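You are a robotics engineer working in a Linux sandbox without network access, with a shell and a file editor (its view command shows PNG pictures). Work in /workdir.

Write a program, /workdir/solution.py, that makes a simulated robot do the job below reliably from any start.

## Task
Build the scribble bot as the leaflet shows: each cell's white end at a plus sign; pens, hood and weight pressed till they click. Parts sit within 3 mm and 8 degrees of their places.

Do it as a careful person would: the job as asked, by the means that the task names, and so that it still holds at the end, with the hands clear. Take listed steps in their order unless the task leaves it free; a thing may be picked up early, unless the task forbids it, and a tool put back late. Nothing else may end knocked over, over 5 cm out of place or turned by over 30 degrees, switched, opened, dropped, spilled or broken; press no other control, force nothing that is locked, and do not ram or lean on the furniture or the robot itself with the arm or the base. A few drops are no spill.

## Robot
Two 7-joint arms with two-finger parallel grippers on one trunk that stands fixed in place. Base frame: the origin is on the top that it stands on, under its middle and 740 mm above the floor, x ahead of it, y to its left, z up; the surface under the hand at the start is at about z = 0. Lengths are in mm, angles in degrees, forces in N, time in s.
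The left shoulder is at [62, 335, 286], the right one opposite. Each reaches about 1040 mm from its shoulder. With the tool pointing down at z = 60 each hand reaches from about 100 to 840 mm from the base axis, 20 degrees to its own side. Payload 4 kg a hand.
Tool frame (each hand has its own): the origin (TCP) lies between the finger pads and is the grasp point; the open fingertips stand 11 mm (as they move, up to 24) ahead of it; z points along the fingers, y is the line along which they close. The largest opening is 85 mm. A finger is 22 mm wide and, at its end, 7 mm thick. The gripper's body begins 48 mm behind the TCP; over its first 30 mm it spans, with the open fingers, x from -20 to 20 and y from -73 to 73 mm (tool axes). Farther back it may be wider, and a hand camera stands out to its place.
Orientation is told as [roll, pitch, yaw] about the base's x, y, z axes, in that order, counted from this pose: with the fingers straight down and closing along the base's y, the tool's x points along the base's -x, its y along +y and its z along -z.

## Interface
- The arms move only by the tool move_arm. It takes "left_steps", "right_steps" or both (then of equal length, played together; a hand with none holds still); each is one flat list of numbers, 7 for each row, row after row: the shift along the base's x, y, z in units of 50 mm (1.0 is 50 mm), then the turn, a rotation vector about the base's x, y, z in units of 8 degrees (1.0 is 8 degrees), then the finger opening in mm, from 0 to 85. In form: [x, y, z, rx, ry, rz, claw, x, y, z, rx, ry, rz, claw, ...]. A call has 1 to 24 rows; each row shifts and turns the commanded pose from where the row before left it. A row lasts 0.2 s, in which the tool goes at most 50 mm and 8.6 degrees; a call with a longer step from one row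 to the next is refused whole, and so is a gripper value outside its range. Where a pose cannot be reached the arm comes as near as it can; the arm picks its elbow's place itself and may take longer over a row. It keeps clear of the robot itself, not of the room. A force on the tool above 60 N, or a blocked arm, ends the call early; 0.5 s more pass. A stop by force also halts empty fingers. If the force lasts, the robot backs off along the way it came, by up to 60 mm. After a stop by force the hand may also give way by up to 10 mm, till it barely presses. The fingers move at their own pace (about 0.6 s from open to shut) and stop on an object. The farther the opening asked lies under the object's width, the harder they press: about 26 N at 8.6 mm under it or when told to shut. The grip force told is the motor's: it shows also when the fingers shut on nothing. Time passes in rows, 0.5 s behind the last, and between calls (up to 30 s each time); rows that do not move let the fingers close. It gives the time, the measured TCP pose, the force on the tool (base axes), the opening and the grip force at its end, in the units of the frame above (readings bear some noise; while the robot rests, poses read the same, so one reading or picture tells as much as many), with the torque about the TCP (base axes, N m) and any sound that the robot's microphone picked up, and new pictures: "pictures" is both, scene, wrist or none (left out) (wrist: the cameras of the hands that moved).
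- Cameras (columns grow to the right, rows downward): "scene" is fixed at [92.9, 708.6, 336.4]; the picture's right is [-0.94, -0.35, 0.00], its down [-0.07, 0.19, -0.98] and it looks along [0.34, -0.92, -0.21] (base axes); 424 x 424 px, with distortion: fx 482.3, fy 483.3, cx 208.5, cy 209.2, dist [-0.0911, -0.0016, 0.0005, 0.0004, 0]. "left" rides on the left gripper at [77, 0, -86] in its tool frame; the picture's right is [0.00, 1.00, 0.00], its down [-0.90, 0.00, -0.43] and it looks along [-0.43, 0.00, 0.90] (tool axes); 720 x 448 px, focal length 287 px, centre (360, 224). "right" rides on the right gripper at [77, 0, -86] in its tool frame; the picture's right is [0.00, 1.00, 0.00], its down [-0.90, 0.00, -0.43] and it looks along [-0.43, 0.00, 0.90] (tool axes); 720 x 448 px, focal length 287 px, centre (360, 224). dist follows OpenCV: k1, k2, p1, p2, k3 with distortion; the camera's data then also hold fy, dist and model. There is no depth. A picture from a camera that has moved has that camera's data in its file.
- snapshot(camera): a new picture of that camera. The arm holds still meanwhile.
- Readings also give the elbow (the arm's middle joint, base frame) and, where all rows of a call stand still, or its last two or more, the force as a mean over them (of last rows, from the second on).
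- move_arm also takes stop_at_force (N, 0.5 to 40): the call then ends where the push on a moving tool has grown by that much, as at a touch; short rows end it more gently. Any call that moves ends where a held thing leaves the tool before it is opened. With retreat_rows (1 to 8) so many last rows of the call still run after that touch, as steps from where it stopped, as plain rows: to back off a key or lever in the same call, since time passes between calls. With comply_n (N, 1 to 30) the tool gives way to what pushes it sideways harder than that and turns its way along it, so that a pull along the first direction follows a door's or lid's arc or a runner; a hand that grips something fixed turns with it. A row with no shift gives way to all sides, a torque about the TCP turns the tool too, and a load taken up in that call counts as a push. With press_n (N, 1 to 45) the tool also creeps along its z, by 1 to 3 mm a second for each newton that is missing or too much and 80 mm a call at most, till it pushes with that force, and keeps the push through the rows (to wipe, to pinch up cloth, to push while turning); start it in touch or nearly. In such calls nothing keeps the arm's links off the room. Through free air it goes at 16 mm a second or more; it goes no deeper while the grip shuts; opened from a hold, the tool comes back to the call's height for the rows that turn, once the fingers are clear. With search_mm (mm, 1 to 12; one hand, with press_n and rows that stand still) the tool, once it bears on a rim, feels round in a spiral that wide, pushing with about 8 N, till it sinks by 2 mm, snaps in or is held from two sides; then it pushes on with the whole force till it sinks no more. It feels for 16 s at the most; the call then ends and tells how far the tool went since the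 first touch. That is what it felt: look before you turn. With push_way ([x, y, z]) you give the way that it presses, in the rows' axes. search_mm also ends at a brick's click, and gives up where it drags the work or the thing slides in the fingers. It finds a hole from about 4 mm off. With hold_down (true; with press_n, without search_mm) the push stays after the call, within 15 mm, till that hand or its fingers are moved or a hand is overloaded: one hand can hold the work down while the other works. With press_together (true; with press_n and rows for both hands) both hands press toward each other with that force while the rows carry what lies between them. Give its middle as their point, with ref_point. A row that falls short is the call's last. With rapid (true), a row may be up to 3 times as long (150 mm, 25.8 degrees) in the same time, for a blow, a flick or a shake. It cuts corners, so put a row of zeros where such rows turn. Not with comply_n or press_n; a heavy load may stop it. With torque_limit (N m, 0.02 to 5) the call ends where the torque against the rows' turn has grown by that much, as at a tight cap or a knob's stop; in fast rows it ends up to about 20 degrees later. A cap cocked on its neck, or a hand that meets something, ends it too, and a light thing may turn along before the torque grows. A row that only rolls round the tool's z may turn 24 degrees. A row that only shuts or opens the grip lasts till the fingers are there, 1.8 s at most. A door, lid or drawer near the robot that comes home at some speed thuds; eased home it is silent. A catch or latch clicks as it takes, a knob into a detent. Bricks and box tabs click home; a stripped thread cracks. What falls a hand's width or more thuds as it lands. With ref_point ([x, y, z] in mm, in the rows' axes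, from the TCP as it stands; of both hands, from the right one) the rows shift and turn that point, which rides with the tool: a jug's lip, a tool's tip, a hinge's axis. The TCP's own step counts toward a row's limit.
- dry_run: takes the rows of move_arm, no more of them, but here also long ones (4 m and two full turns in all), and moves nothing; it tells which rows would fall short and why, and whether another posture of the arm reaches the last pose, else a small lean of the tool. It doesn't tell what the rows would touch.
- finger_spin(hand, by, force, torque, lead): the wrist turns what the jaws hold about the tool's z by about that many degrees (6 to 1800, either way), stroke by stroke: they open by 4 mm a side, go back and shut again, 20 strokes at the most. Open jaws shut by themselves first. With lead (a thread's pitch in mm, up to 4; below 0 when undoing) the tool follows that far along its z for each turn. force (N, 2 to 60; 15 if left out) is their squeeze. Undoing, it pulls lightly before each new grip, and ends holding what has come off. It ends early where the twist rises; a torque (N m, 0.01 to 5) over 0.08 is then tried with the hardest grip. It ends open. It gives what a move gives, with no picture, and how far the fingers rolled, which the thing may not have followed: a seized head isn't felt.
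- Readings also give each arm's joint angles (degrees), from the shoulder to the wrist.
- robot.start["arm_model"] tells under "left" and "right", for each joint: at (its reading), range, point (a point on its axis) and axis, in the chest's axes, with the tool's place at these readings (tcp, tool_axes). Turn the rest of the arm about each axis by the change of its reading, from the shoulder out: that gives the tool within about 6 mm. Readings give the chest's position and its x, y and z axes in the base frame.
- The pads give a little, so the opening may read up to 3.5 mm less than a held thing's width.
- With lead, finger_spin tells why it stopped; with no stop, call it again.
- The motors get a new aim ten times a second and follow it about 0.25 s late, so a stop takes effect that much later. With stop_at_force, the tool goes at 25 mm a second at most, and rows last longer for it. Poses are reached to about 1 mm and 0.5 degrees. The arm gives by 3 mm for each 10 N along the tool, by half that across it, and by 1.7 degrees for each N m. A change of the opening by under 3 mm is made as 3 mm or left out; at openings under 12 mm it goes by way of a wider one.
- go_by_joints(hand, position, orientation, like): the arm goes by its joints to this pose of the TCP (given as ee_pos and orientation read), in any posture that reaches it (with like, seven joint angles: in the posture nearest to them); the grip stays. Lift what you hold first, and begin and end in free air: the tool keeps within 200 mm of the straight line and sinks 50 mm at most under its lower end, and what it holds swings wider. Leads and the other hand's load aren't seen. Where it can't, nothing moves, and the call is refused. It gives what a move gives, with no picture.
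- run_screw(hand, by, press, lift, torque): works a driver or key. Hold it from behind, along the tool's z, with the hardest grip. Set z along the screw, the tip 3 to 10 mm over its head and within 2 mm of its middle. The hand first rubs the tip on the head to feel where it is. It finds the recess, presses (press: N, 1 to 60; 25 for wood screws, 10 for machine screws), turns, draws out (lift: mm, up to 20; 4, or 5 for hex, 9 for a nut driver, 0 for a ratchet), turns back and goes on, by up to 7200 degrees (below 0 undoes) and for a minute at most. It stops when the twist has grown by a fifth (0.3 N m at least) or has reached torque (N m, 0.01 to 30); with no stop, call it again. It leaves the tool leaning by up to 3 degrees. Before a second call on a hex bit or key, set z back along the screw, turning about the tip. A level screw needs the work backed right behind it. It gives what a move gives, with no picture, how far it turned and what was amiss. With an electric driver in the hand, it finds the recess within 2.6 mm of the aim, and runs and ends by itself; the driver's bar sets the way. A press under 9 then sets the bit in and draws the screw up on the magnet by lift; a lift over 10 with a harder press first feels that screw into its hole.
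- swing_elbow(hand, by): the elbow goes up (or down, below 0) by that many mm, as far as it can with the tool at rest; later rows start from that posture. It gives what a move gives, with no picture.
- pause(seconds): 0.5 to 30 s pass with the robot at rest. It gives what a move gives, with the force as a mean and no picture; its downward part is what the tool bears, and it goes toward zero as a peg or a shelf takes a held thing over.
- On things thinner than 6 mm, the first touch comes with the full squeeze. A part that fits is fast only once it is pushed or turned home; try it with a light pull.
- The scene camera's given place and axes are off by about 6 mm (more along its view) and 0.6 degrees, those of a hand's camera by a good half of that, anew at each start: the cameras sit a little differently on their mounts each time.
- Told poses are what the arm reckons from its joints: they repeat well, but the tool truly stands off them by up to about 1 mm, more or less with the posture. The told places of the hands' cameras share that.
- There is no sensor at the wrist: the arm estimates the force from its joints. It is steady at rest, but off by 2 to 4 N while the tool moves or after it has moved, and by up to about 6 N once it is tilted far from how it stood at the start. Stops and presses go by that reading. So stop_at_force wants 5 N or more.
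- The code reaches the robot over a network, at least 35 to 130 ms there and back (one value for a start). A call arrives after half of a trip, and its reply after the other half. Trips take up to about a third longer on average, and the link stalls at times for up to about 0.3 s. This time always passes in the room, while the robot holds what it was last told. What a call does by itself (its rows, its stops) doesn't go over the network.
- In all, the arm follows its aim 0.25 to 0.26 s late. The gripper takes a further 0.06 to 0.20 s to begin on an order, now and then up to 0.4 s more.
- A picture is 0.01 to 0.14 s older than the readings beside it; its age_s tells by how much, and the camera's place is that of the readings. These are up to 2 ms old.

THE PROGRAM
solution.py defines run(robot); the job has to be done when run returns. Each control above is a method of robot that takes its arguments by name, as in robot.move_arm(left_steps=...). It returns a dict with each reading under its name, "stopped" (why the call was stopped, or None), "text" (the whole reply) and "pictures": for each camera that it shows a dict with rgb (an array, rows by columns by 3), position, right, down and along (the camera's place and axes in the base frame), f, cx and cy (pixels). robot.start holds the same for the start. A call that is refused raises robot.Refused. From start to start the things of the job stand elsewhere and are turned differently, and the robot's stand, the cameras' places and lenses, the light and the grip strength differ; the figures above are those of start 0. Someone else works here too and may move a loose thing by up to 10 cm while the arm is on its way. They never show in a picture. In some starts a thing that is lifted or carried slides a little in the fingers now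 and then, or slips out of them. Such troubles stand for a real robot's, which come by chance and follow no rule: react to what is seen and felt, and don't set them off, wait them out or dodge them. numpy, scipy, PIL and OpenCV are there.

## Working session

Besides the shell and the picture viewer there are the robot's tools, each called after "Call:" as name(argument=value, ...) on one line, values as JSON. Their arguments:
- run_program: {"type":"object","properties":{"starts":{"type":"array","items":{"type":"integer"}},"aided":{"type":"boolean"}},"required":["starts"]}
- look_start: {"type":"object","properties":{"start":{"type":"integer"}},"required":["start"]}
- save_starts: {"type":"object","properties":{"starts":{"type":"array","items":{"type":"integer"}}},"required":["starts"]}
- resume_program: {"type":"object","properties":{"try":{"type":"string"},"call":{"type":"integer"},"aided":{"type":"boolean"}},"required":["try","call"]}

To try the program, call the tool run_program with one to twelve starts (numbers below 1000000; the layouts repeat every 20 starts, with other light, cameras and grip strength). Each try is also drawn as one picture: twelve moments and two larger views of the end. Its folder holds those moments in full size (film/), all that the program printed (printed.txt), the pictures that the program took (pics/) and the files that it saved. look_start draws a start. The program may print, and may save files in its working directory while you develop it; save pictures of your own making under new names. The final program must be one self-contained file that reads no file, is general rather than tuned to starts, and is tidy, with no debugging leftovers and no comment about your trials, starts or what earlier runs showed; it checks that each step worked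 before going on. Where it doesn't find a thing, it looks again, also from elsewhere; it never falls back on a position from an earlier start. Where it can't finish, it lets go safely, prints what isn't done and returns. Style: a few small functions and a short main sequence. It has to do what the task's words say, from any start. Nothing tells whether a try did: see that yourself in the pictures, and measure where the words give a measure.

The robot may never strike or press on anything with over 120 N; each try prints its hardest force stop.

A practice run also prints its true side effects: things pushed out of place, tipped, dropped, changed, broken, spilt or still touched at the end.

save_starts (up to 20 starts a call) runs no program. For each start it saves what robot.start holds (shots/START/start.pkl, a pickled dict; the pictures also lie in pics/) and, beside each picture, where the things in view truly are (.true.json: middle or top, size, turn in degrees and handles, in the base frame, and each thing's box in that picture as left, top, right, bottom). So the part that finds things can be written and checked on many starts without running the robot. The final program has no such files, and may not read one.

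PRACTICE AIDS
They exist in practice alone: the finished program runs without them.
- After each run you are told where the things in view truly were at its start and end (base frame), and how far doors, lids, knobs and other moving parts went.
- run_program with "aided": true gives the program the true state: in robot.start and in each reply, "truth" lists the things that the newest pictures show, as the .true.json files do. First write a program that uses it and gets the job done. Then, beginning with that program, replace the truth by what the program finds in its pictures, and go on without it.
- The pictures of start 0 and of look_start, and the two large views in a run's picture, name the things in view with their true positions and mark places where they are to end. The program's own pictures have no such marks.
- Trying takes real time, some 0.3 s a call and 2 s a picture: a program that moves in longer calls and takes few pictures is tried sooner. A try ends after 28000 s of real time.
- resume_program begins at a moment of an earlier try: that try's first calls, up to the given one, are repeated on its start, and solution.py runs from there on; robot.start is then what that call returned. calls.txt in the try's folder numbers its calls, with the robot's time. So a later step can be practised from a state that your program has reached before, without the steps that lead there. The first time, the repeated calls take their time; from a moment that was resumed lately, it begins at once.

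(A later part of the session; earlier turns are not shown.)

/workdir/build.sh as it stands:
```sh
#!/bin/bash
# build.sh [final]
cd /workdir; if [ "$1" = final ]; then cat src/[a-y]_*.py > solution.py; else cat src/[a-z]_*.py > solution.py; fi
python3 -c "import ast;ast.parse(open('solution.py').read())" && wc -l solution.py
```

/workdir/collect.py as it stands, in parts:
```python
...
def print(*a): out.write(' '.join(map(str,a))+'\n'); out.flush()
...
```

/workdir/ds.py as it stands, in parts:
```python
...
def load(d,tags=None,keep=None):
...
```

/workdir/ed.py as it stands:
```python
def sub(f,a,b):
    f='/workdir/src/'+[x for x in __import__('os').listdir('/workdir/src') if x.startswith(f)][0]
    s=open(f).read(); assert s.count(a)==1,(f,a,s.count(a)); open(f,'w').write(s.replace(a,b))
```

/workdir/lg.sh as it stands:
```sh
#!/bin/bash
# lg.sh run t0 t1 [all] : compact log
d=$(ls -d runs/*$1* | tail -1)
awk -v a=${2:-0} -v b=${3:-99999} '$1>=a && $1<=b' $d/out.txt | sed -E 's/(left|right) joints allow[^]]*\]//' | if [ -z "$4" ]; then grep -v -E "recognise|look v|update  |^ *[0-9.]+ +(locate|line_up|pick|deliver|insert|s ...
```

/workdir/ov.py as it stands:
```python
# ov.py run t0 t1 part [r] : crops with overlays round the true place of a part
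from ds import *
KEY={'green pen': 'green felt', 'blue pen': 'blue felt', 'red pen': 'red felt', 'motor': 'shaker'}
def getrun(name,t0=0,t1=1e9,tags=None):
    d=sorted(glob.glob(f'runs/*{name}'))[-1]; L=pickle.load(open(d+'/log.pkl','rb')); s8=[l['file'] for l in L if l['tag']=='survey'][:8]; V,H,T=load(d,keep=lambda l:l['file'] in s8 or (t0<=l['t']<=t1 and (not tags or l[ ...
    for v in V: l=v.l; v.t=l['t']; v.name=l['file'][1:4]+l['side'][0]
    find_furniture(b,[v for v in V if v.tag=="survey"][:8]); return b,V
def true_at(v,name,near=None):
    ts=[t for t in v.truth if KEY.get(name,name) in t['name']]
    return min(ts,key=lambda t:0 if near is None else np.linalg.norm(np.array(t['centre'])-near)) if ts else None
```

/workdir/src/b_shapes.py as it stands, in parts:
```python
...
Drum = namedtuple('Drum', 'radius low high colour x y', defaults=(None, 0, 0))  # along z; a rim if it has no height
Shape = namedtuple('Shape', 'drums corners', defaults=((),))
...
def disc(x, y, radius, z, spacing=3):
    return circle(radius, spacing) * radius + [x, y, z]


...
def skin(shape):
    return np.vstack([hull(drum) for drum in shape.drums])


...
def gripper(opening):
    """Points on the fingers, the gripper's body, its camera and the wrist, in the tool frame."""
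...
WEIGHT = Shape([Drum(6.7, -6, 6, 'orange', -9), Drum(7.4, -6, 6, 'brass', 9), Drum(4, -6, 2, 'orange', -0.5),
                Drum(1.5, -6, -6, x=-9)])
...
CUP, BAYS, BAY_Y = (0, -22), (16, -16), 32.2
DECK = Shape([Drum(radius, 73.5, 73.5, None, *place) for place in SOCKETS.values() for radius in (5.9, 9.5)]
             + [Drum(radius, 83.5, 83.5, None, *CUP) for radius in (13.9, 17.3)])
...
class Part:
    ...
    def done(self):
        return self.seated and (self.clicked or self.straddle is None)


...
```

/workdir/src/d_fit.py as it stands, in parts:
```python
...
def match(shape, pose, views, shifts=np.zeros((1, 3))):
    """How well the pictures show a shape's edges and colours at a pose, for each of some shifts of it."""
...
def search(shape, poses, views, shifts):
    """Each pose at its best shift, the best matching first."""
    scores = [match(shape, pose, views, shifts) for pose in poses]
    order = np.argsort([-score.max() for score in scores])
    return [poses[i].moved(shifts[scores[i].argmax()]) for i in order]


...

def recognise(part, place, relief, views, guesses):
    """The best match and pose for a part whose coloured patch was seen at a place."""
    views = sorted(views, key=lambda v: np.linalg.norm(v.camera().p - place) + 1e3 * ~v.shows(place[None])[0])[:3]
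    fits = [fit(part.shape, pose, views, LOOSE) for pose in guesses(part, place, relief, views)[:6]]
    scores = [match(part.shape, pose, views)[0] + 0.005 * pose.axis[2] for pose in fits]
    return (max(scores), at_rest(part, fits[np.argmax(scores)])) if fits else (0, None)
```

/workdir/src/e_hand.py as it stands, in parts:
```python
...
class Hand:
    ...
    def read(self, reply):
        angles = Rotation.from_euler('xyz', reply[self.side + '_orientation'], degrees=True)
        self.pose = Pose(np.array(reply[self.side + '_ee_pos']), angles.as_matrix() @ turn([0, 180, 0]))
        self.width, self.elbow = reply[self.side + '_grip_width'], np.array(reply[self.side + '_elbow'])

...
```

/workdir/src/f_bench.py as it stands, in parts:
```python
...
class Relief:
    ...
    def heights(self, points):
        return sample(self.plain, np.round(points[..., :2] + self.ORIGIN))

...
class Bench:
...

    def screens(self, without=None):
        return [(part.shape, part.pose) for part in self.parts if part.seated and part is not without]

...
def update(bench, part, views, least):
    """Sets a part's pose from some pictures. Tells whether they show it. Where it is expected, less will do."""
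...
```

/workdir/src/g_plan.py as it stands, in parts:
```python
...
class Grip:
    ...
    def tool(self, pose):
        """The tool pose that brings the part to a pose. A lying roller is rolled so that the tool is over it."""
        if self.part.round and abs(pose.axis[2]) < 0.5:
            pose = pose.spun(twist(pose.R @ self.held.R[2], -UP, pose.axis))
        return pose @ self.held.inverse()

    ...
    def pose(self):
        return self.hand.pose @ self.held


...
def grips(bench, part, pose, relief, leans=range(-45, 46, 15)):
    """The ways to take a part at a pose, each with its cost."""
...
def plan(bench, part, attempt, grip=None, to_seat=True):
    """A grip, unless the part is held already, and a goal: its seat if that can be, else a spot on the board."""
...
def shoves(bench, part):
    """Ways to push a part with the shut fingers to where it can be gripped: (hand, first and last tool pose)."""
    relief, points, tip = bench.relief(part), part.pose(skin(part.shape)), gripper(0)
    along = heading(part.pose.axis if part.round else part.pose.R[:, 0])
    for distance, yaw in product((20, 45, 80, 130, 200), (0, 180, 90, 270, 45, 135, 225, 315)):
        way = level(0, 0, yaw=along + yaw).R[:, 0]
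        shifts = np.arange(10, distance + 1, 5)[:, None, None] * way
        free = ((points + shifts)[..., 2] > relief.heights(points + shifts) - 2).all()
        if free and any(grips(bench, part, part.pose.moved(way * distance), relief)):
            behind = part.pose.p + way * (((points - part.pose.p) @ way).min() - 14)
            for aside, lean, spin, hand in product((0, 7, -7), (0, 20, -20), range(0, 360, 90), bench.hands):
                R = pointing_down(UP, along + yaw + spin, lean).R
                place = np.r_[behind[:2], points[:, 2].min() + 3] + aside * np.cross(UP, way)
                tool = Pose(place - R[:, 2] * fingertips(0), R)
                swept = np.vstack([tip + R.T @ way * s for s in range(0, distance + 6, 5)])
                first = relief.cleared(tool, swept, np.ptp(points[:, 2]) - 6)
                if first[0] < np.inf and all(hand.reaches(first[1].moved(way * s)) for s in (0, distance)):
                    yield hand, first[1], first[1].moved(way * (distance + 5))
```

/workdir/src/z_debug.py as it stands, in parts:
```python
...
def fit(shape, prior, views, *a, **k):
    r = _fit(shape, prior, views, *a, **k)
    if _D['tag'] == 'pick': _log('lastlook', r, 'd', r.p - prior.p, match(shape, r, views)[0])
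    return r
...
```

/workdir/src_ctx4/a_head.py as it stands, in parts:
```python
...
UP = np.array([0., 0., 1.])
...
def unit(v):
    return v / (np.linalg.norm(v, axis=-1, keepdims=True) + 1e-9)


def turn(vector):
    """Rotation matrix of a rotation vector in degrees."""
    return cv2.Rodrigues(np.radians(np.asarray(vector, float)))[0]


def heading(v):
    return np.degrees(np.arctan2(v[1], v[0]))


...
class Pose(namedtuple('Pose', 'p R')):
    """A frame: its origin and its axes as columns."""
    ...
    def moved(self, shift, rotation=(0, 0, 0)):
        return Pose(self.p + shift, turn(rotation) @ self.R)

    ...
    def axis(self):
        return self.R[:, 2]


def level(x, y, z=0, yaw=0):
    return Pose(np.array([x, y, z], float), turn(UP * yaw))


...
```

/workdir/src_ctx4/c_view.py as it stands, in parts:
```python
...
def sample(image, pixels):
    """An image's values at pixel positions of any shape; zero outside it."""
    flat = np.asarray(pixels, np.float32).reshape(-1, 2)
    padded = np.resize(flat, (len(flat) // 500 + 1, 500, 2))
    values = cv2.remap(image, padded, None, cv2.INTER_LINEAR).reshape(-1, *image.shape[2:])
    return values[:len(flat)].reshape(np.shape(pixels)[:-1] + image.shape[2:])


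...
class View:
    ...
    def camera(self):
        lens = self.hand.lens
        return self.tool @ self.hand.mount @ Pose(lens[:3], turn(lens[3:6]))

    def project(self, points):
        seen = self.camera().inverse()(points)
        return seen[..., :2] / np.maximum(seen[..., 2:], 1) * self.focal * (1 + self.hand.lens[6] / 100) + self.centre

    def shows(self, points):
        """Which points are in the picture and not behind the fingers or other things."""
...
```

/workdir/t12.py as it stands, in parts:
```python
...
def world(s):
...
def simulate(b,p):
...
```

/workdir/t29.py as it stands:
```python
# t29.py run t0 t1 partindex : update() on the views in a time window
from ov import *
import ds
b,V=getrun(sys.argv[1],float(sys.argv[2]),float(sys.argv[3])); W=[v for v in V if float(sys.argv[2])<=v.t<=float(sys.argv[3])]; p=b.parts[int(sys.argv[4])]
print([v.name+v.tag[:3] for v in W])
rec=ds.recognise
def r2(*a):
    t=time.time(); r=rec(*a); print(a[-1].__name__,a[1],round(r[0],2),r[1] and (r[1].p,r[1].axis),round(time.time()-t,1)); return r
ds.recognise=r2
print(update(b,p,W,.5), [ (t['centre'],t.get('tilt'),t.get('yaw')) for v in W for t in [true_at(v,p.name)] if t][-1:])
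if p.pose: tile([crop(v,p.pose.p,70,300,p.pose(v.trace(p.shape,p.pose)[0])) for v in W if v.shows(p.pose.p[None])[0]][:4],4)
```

```bash
cd /workdir; W=170 ./lg.sh 022_start11 2476 2905 | head -90
```

```text
2478.3 #1372 m r [286.7 -222.7 37.5] F [1.4 0.1 1.3] w 22.80 stop_at_force: 8 
2479.5 pick -> True 
2487.5 carry -> True 
2489.4 measure_held  <[-9.6 0.1 19.8] ax[5 -1 -100] hx-180> m0.72 TRUTH[331.0, -29.0, 161.0] yaw-89.0 tilt180 err[-0.3 -0.4 -0.1] 
2489.4 measure_deck  <[330.8 1.4 0. ] ax[0 0 100] hx-0> yaw-0.0 m0.28 
2491.6 measure_held  <[-9.5 0.1 19.8] ax[6 -1 -100] hx180> m0.74 TRUTH[331.0, -30.0, 138.0] yaw-90.0 tilt177 err[-0.6 0.3 0.1] 
2491.6 measure_deck  <[330. 1.8 0. ] ax[0 0 100] hx-1> yaw-1.3 m0.38 
2493.8 #1387 m r [329.3 -20.2 146.1] F [0.7 1.1 0.7] w 14.00 stop_at_force: 6 TOUCH
2495.2 #1388 m r [329.5 -20. 146.1] F [-0.3 -0.3 7. ] w 14.00 press_n: 8 
2512.0 #1389 m r [330.2 -20.1 145.9] F [-0.4 2.2 8.2] w 14.00 press_n: 10, search_mm: 4 the right tool went since the first touch: [0.7, 0.0, -0.2]
2512.0 insert -> False 
2512.0 plan -> [G(right weight w13.5 held<[-9.5 0.1 19.8] ax[6 -1 -100] hx180>) Goal(seat 0 <[329.4 -29.2 118. ] ax[0 0 100] hx-91>)] 
2513.9 carry -> True 
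2515.8 measure_held  <[-9.8 0.1 19.7] ax[10 -1 -100] hx180> m0.75 TRUTH[330.0, -30.0, 161.0] yaw-91.0 tilt179 err[-0.5 0.3 0. ] 
2515.8 measure_deck  <[329.4 2.7 0. ] ax[0 0 100] hx-2> yaw-1.6 m0.30 
2517.9 measure_held  <[-9.7 0.1 19.5] ax[10 -1 -99] hx180> m0.75 TRUTH[330.0, -28.0, 139.0] yaw-91.0 tilt177 err[-1.1 0.1 -0.4] 
2517.9 measure_deck  <[330. 2.6 0. ] ax[0 0 100] hx-2> yaw-1.7 m0.31 
2520.2 #1399 m r [330.1 -20.5 145.9] F [0. -0.3 1.1] w 14.00 stop_at_force: 6 TOUCH
2521.6 #1400 m r [330. -20.5 145.9] F [0.5 -1. 7.2] w 14.00 press_n: 8 
2538.4 #1401 m r [331.5 -15.8 141.9] F [-0.4 3. 7.9] w 14.00 press_n: 10, search_mm: 4 the right tool went since the first touch: [1.3, 4.5, -3.8]
2538.4 insert -> True 
2541.2 deliver -> True 
2563.5 shown_in_seat -> False weight d[0.3 0.3 0.2] rot[-2.9 1.9 1.8] m0.26 TRUTH[333.0, -24.0, 121.0] yaw-82.0 tilt152 err[-3.6 -4.1 -2.8] 
2593.0 shown_in_seat -> False weight d[0.4 0.2 -1. ] rot[3.6 -4.6 -4.1] m0.24 TRUTH[333.0, -24.0, 121.0] yaw-82.0 tilt152 err[-3.5 -4.2 -4. ] 
2593.0 in_seat -> False 
2622.0 update -> True weight <[331.8 -22.9 122.7] ax[-16 40 -90] hx-83> TRUTH[333.0, -24.0, 121.0] yaw-82.0 tilt152 err[-1.2 1.1 1.7] 
2622.0 plan -> [None None] 
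2622.0 shove weight
2668.4 #1452 m l [328.6 7.9 144.9] F [-0.3 -0.8 -2.3] w 0.00 stop_at_force: 8 
2670.2 #1453 m l [331.8 -15.6 146.3] F [-0.9 1.8 0. ] w 0.00 stop_at_force: 10 heard: pop
2671.4 shove  
2700.2 update -> False weight None 
2780.6 update -> True weight <[343.7 -37. 119.5] ax[0 0 100] hx42> TRUTH[343.0, -37.0, 119.0] yaw44.0 tilt172 err[0.7 0. 0.5] 
2849.0 update -> True weight <[343.5 -37. 119.5] ax[0 0 100] hx42> TRUTH[343.0, -37.0, 119.0] yaw44.0 tilt172 err[0.5 -0. 0.5] 
2849.0 plan -> [G(left weight w13.5 held<[-9. -0. 20.] ax[0 0 -100] hx-180>) Goal(seat 0 <[329.1 -28.4 118. ] ax[0 0 100] hx-92>)] 
2883.0 lastlook <[343.2 -38.1 119.5] ax[0 0 100] hx43> d [-0.3 -0. 0. ] 0.77
2886.1 #1544 m l [336.5 -44.6 139.3] F [1.6 -1.8 -0.6] w 22.80 stop_at_force: 8 
2887.1 pick -> True 
2888.8 #1547 m l [336.5 -44.5 170. ] F [0.2 -1.6 -2. ] w 0.00 stopped in row 1 (left hand): the held thing left the tool; the commanded pose is now the measured one
2888.8 carry -> False 
2891.2 deliver -> False 
```

```bash
cd /workdir; python3 - <<'E'
from ed import sub
sub('d','''def recognise(part, place, relief, views, guesses):''','''def right_way_up(pose, views):
    """The weight's pose, turned over if need be: the hole in its hub, a dark spot, marks its underside."""
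    hub, doubt = WEIGHT.drums[0], 0
    for view in views:
        facing = unit(view.camera().p - pose.p) @ pose.axis
        middle, ring = (pose(disc(hub.x, 0, radius, hub.high * np.sign(facing))) for radius in (0.7, 4))
        if view.shows(ring).all():
            inner, outer = (sample(view.tones, view.project(points))[:, 2] for points in (middle, ring))
            doubt += facing * (np.median(outer) - inner.min() - 0.3)
    return pose.moved(0, 180 * pose.R[:, 0]) if doubt > 0 else pose


def recognise(part, place, relief, views, guesses):''')
sub('d','''    scores = [match(part.shape, pose, views)[0] + 0.005 * pose.axis[2] for pose in fits]
''','''    fits = [right_way_up(pose, views) if part.shape is WEIGHT else pose for pose in fits]
    scores = [match(part.shape, pose, views)[0] + 0.005 * pose.axis[2] for pose in fits]
''')
sub('d',"middle, ring = (pose(disc","spot, ring = (pose(disc")
sub('d',"for points in (middle, ring))","for points in (spot, ring))")
E
sed -i 's/spot, ring = /centre, ring = /; s/for points in (spot, ring))/for points in (centre, ring))/' src/d_fit.py
for w in "2158 2182" "2190 2216" "2258 2297" "2416 2476"; do python3 t29.py 022_start11 $w 7 | tail -2; done; grep -l "weight.*tilt\(8\|9\)[0-9] " runs/0{14,15,18,19,22}*/out.txt
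```

```text
resting [ 401.92 -130.82   74.99] 0.33 (array([ 397.52, -112.7 ,   18.  ]), array([-0., -0.,  1.])) 0.8
True [([404.0, -102.0, 18.0], 180, -164.0)]
resting [389.88 -82.83  51.99] 0.4 (array([397.44, -95.23,  18.  ]), array([ 0., -0.,  1.])) 0.8
True [([404.0, -102.0, 18.0], 180, -164.0)]
resting [429.88 -78.8   51.99] 0.63 (array([424.56, -94.21,  18.  ]), array([-0., -0.,  1.])) 0.8
True [([425.0, -95.0, 18.0], 180, 85.0)]
resting [ 385.93 -150.83   29.99] 0.29 (array([ 385.28, -165.06,   18.  ]), array([-0., -0.,  1.])) 0.7
True [([280.0, -219.0, 18.0], 180, 150.0)]
runs/014_start10/out.txt
runs/015_start17/out.txt
runs/018_start40/out.txt
runs/022_start12/out.txt
```

```bash
cd /workdir; cat > t32.py <<'E'
from ov import *
import ds,re
for run in sys.argv[1:]:
    d=sorted(glob.glob(f'runs/*{run}'))[-1]
    U=[(float(l.split()[0]),l) for l in open(d+'/out.txt') if re.search(r' update +weight \[',l)]
    R=[l for l in open(d+'/out.txt') if re.search(r'update -> \w+ weight',l)]
    for (t,l),r in zip(U,R):
        ids=[int(x) for x in re.findall(r'v(\d+)',l)]
        if len(ids)>3 or not ids: continue
        b,V=getrun(run,t-60,t+.1,('locate',)); W=[v for v in V if int(v.name[:3]) in ids]; p=b.parts[7]
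        if not update(b,p,W,.6): print(run,t,'miss'); continue
        o=[]
        for view in W:
            pose=p.pose; hub=WEIGHT.drums[0]
            facing = unit(view.camera().p - pose.p) @ pose.axis
            centre, ring = (pose(disc(hub.x, 0, radius, hub.high * np.sign(facing))) for radius in (0.7, 4))
            inner, outer = (sample(view.tones, view.project(points))[:, 2] for points in (centre, ring))
            o.append(f'{facing:.2f}:{np.median(outer)-inner.min():.2f}')
        print(run,t,p.pose.axis.round(1),'was',re.search(r'ax\[[^]]*\]',r)[0] if 'ax[' in r else None,re.search(r'tilt\d+',r)[0] if 'tilt' in r else '',' '.join(o))
E
python3 t32.py 022_start11 014_start10 015_start17 018_start40 022_start12 022_start8 022_start2
```

```text
022_start11 2102.3 [-0. -0.  1.] was ax[  0   0 100] tilt0 0.88:0.02 0.89:-0.01 0.88:0.01
022_start11 2164.9 [ 0.  0. -1.] was ax[  0   0 100] tilt180 -0.80:0.00 -0.96:1.27 -0.71:0.69
022_start11 2198.6 [ 0.  0. -1.] was ax[  0   0 100] tilt180 -0.88:1.40 -0.89:1.29 -0.88:1.19
022_start11 2257.4 [-0.  0. -1.] was ax[  0   0 100] tilt180 -0.89:1.63 -0.94:1.31 -0.83:0.96
022_start11 2286.2 [-0. -0. -1.] was ax[  0   0 100] tilt180 -0.89:1.44 -0.90:1.13 -0.88:1.18
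022_start11 2456.7 [ 0. -0. -1.] was ax[  0   0 100] tilt180 -0.88:1.57 -0.88:1.38 -0.90:1.00
022_start11 2622.0 miss
022_start11 2700.2 miss
022_start11 2849.0 miss
022_start11 2925.1 [-0.  0. -1.] was ax[  0   0 100] tilt180 -0.91:1.17 -0.93:1.38 -0.99:1.68
022_start11 2963.9 [ 0.  0. -1.] was ax[  0   0 100] tilt180 -0.88:1.05 -0.88:1.59 -0.88:1.62
014_start10 954.7 [-1.  -0.3  0. ] was ax[-97 -25   0] tilt91 0.43:0.02 -0.13:0.03 -0.32:0.13
014_start10 1051.1 [ 0. -0.  1.] was ax[  0   0 100] tilt0 0.89:0.01 0.88:0.01 0.89:0.01
015_start17 960.7 [-1. -0. -0.] was ax[100   5   0] tilt91 0.47:-0.15 -0.22:-0.09 -0.26:0.09
015_start17 1019.6 [ 0.  1. -0.] was ax[   0 -100    0] tilt91 -0.31:0.02 -0.16:-0.05 0.47:-0.13
015_start17 1100.3 [ 0. -0.  1.] was ax[  0   0 100] tilt0 0.89:-0.00 0.89:0.01 0.88:0.05
018_start40 1118.3 [ 0. -0.  1.] was ax[  0   0 100] tilt0 0.88:0.02 0.88:-0.00 0.88:-0.01
018_start40 1188.0 [ 0.7  0.7 -0. ] was ax[-70 -72   0] tilt91 -0.27:-0.01 0.37:-0.07 0.39:0.02
018_start40 1223.5 [-0.7 -0.7  0. ] was ax[-69 -72   0] tilt91 0.36:0.04 -0.43:0.17 0.03:-0.02
018_start40 1298.5 [-0.  1. -0.] was ax[   3 -100    0] tilt91 -0.47:0.08 0.15:0.21 0.41:-0.16
018_start40 1372.2 [0. 0. 1.] was ax[  0   0 100] tilt0 0.89:-0.02 0.88:0.01 0.89:0.02
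018_start40 1428.0 [ 0.9 -0.5  0. ] was ax[ 87 -50   0] tilt91 0.49:0.06 -0.22:0.06 -0.10:0.17
018_start40 1486.7 [-0.8  0.6 -0. ] was ax[ 79 -61   0] tilt91 -0.21:0.03 0.50:-0.03 -0.16:-0.04
018_start40 1560.2 [ 1. -0.  0.] was ax[100  -5   0] tilt91 0.22:0.03 -0.26:-0.09 0.26:0.04
018_start40 1639.4 [ 0. -0.  1.] was ax[  0   0 100] tilt0 0.89:-0.00 0.88:0.02 0.88:0.02
022_start12 2089.3 [ 0. -0.  1.] was ax[  0   0 100] tilt0 0.88:-0.00 0.89:-0.02 0.88:0.02
022_start12 2145.1 miss
022_start12 2273.0 [-0.  0. -1.] was ax[   0    0 -100] tilt180 -0.88:1.78 -0.92:1.35 -0.89:1.36
022_start12 2393.8 [ 0.9 -0.5  0. ] was ax[ 87 -49   0] tilt91 0.13:-0.10 0.29:0.05 -0.45:0.06
022_start12 2473.1 [ 0. -0.  1.] was ax[  0   0 100] tilt0 0.90:-0.01 0.90:0.02 0.92:-0.02
022_start8 1732.1 [-0.  0.  1.] was ax[  0   0 100] tilt0 0.90:0.00 0.87:-0.02 0.87:0.03
022_start8 1800.0 [-0. -0.  1.] was ax[  0   0 100] tilt0 0.97:0.02 0.82:0.01 0.84:0.01
022_start8 1837.6 [ 0. -0.  1.] was ax[  0   0 100] tilt0 0.90:-0.01 0.88:-0.01 0.88:0.01
022_start2 2012.9 [-0. -0.  1.] was ax[  0   0 100] tilt0 0.89:0.01 0.89:-0.02 0.88:-0.00
022_start2 2079.4 [-0. -0.  1.] was ax[  0   0 100] tilt0 0.93:-0.02 0.85:-0.03 0.89:0.01
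022_start2 2113.6 [0. 0. 1.] was ax[  0   0 100] tilt0 0.89:0.02 0.89:0.02 0.88:-0.01
022_start2 2218.2 [ 0. -0.  1.] was ax[  0   0 100] tilt0 0.91:0.01 0.89:0.01 0.90:0.02
```

```bash
cd /workdir; python3 - <<'E'
from ed import sub
sub('d',"if view.shows(ring).all():","if abs(facing) > 0.65 and view.shows(ring).all():")
sub('f','''    def screens(self, without=None):''','''    def assembly(self):
        """The deck and what stands fast on it, as one shape."""
        fast = [(drum, *part.seat.p) for part in self.parts if part.done() and part.round and part.seat.axis[2] > 0.5
                for drum in part.shape.drums]
        return Shape(DECK.drums + [Drum(drum.radius, z + drum.low, z + drum.high, None, x, y)
                                   for drum, x, y, z in fast if z + drum.low > 74])

    def screens(self, without=None):''')
E
cat > t33.py <<'E'
from ov import *
import ds,re
for run in sys.argv[1:]:
    d=sorted(glob.glob(f'runs/*{run}'))[-1]; L=pickle.load(open(d+'/log.pkl','rb'))
    ls=[l for l in L if l.get('part')=='weight'][-2:]
    b,V=getrun(run,ls[0]['t']-.1,ls[1]['t']+60,('line_up','in_seat'))
    W=[v for v in V if v.tag=='line_up']; S=[v for v in V if v.tag=='in_seat'][:2]
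    txt=open(d+'/out.txt').read().split('\n'); md=[l for l in txt if 'measure_deck' in l and float(l.split()[0])<ls[0]['t']-1][-1]
    x,y=map(float,re.search(r'<\[\s*(\S+)\s+(\S+)',md).groups()); deck0=level(x,y,yaw=float(re.search(r'yaw(\S+)',md)[1]))
    for p in b.parts[:7]: p.seated=p.clicked=True
    o=[]; w=b.parts[7]
    for name in ('DECK','ASM'):
        b.deck=deck0
        for p in b.parts[:7]: p.pose=b.deck@p.seat
        sh=DECK if name=='DECK' else b.assembly()
        for v in W:
            v.screens=b.screens()+[(WEIGHT,v.tool@Pose(*v.l['held']))]
            b.deck=fit(sh,b.deck,[v],(1.5,1.5,.01,.01,.01,1),(4,2,1.5))
            for p in b.parts[:7]: p.pose=b.deck@p.seat
            o.append((b.deck([*CUP,0])[:2],match(sh,b.deck,[v])[0],heading(b.deck.R[:,0])))
    for v in S: v.screens=b.screens()
    f=fit(WEIGHT,b.deck@w.seat,S,(2,2,2,4,4,6),(4,2,1.5)); hub=f([-9,0,0])[:2]
    print(run,' '.join(f'{(p-hub).round(1)} m{m:.2f} y{y:.1f}' for p,m,y in o))
E
python3 t33.py 018_start40 018_start44 018_start45 018_start46 018_start49 018_start55 018_start58 018_start59 022_start12 022_start8 022_start2
```

```text
018_start40 [1.9 0.3] m0.33 y0.4 [2.2 0.9] m0.32 y0.5 [ 1.8 -0. ] m0.62 y0.2 [1.6 0.1] m0.57 y0.5
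018_start44 [-1.  -0.1] m0.31 y-0.2 [-0.2 -0. ] m0.34 y0.1 [-0.1 -0.7] m0.59 y-0.9 [-0.1 -0.7] m0.64 y0.1
018_start45 [ 0.5 -0.9] m0.34 y0.2 [ 0.6 -0.4] m0.36 y0.6 [-0.2 -0.1] m0.63 y0.3 [-0.1 -0.2] m0.60 y0.4
018_start46 [-0.1 -0.6] m0.37 y0.1 [-0.2 -0.6] m0.41 y0.0 [ 0.1 -0.6] m0.58 y0.3 [ 0.1 -0.6] m0.60 y0.3
018_start49 [-0.   0.8] m0.34 y0.4 [0.1 0.7] m0.31 y0.4 [-0.2  0.4] m0.60 y0.7 [-0.2  0. ] m0.63 y0.6
018_start55 [-0.8  0. ] m0.35 y-0.2 [-0.4  0.1] m0.36 y-0.1 [-0.1 -0.4] m0.65 y0.1 [-0.4 -0.9] m0.63 y-0.3
018_start58 [-0.4 -0.7] m0.31 y-0.1 [-0.5 -0.4] m0.31 y-0.1 [-0.1 -1.2] m0.61 y-0.7 [-0.1 -1.2] m0.63 y-1.0
018_start59 [-0.5  0.1] m0.29 y-0.6 [ 0.1 -0.2] m0.33 y-0.4 [-0.2 -1. ] m0.50 y-0.3 [-0.1 -0.9] m0.48 y-0.8
022_start12 [1.7 1.3] m0.34 y0.7 [2.2 1.9] m0.31 y0.9 [1.1 1.2] m0.62 y0.1 [1.2 1.3] m0.59 y1.0
022_start8 [-0.3  1.6] m0.32 y-0.2 [-0.4  1. ] m0.35 y-0.2 [-0.5  0.4] m0.59 y0.3 [-0.5  0.2] m0.64 y0.6
022_start2 [ 1.2 -0.6] m0.32 y-0.6 [ 1.9 -0.6] m0.37 y-0.6 [ 0.6 -0.2] m0.60 y0.2 [ 1.1 -0.1] m0.56 y0.6
```

```bash
cd /workdir; python3 - <<'E'
from ed import sub
sub('h',"bench.deck = fit(DECK, bench.deck, views,","bench.deck = fit(bench.assembly(), bench.deck, views,")
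sub('g',"(20, 45, 80, 130, 200)","(20, 45, 80, 130, 200, 280, 360)")
sub('z',"m{match(DECK, b.deck, v)[0]:.2f}","m{match(b.assembly(), b.deck, v)[0]:.2f}")
E
grep -E "update -> True \w+ pen|find_furniture" runs/022_start7/out.txt | tail -2 | cut -c1-200; grep find_furniture runs/022_start7/out.txt | cut -c1-200
cat > t34.py <<'E'
from t12 import *
b=world(7); b.deck=b.board=level(330,50); b.leaflet=level(508,50)
for p in b.parts[:4]: p.pose=b.deck@p.seat; p.seated=True
p=b.parts[4]
for x,y,yaw in ((490,-15,90),(490,-15,-90),(497,60,85),(488,150,90),(172,50,90),(330,-279,0)):
    p.pose=Pose(np.array([x,y,7.]),turn(UP*yaw)@turn([0,88,0])); t=time.time()
    g=plan(b,p,0)[0]; s=None if g else next(shoves(b,p),None)
    print(x,y,yaw,bool(g),s and (s[0].side,s[1].p,s[1].axis,s[2].p),round(time.time()-t,1))
w=b.parts[7]
for q in b.parts[4:7]: q.pose=b.deck@q.seat; q.seated=True
for x,y,yaw in ((404,-102,-164),(280,-219,150),(260,200,20)):
    w.pose=Pose(np.array([x,y,18.]),turn(UP*yaw)@turn([180,0,0])); w.seated=False; print(simulate(b,w))
E
python3 t34.py
```

```text
1803.2   update -> True green pen <[488.4 -17.    8. ] ax[  -1 -100    0] hx-1> TRUTH[490.0, -15.0, 7.0] yaw-7.0 tilt87 err[-1.6 -2.   1. ] (2.1s)
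1836.2   update -> True green pen <[489.6 -16.7   8. ] ax[  -1 -100    0] hx-1> TRUTH[490.0, -15.0, 7.0] yaw-7.0 tilt87 err[-0.4 -1.7  1. ] (8.9s)
 161.1 find_furniture -> None <[329.7  50.5  -0. ] ax[  0   0 100] hx0> <[512.1  29.5  -0. ] ax[  0   0 100] hx0> (0.2s)
490 -15 90 False ('right', array([490.  ,  43.9 ,  31.42]), array([-0., -0., -1.]), array([ 490.  , -241.1 ,   31.42])) 4.7
490 -15 -90 False ('right', array([490.  ,  44.01,  31.42]), array([ 0., -0., -1.]), array([ 490.  , -240.99,   31.42])) 4.4
497 60 85 False None 3.9
488 150 90 False None 3.5
172 50 90 False None 5.5
330 -279 0 False ('left', array([ 270.99, -277.72,   27.72]), array([-0.  , -0.34, -0.94]), array([ 405.99, -277.72,   27.72])) 5.0
NONE(13)
l32:45>45B8,r32:45>45B8,r14:0>0
NONE(32)
```

```bash
cd /workdir; python3 - <<'E'
from ed import sub
sub('b',"(0, 25, 90, 155, 180), (0, 90),","(0, 25, 90, 155, 180), (0, 90, 180),")
sub('b',"(0, 90, 180, 270), (0, 90, 270),","(0, 90, 180, 270), (0, 90, 180, 270),")
E
cat > t35.py <<'E'
from t12 import *
b=world(7); b.deck=b.board=level(330,50); b.leaflet=level(508,50)
for p in b.parts[:4]: p.pose=b.deck@p.seat; p.seated=True
part=b.parts[4]; bench=b
for x,y,yaw in ((497,60,85),(488,150,90),(172,50,90)):
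    part.pose=Pose(np.array([x,y,7.]),turn(UP*yaw)@turn([0,88,0]))
    relief, points = bench.relief(part), part.pose(skin(part.shape)); along=heading(part.pose.axis); o=[]
    for distance, yaw in product((20, 45, 80, 130, 200,280,360), (0, 180, 90, 270, 45, 135, 225, 315)):
        way = level(0, 0, yaw=along + yaw).R[:, 0]
        shifts = np.arange(10, distance + 1, 5)[:, None, None] * way
        free = ((points + shifts)[..., 2] > relief.heights(points + shifts) - 2).all()
        if free: o.append((distance,yaw,len(list(grips(bench, part, part.pose.moved(way * distance), relief)))))
    print(x,y,o)
w=b.parts[7]
for q in b.parts[4:7]: q.pose=b.deck@q.seat; q.seated=True
for x,y,yaw in ((424,-102,-164),(260,190,20)):
    w.pose=Pose(np.array([x,y,18.]),turn(UP*yaw)@turn([180,0,0])); w.seated=False; t=time.time(); print(simulate(b,w),time.time()-t)
E
python3 t35.py
```

```text
497 60 [(20, 0, 0), (20, 180, 0), (45, 180, 0), (80, 180, 0)]
488 150 []
172 50 [(20, 90, 23), (20, 45, 0), (20, 135, 0), (45, 90, 11), (45, 45, 20), (45, 135, 21), (80, 90, 2), (80, 45, 8), (80, 135, 2), (130, 45, 4), (130, 135, 0), (200, 45, 1), (280, 45, 4), (360, 45, 0)]
r14:0>0B0,l32:45>45B8,r32:45>45B8,r14:0>0 39.03553748130798
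r14:0>0B0,l32:45>45B8,r32:45>45B8,r14:0>0 40.59324526786804
```

```bash
cd /workdir; python3 - <<'E'
from ed import sub
sub('g',"free = ((points + shifts)[..., 2] > relief.heights(points + shifts) - 2).all()","free = (core[:, 2] > relief.heights(core + shifts) - 2).all()")
sub('g',"""    relief, points, tip = bench.relief(part), part.pose(skin(part.shape)), gripper(0)
""","""    relief, tip = bench.relief(part), gripper(0)
    points, core = (part.pose(skin(part.shape) * [share, share, 1]) for share in (1, 0.6))
""")
E
python3 t34.py | head -6; ./build.sh
```

```text
490 -15 90 False ('right', array([490.  ,  43.9 ,  31.42]), array([-0., -0., -1.]), array([ 490.  , -241.1 ,   31.42])) 4.8
490 -15 -90 False ('right', array([490.  ,  44.01,  31.42]), array([ 0., -0., -1.]), array([ 490.  , -240.99,   31.42])) 4.5
497 60 85 False None 4.0
488 150 90 False ('left', array([495.  ,  90.99,  31.42]), array([ 0.,  0., -1.]), array([495.  , 295.99,  31.42])) 4.8
172 50 90 False ('left', array([173.28, 108.9 ,  34.08]), array([-0.34,  0.  , -0.94]), array([ 173.28, -256.1 ,   34.08])) 7.4
330 -279 0 False ('left', array([ 270.99, -277.72,   27.72]), array([-0.  , -0.34, -0.94]), array([ 405.99, -277.72,   27.72])) 5.2
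1322 solution.py
```

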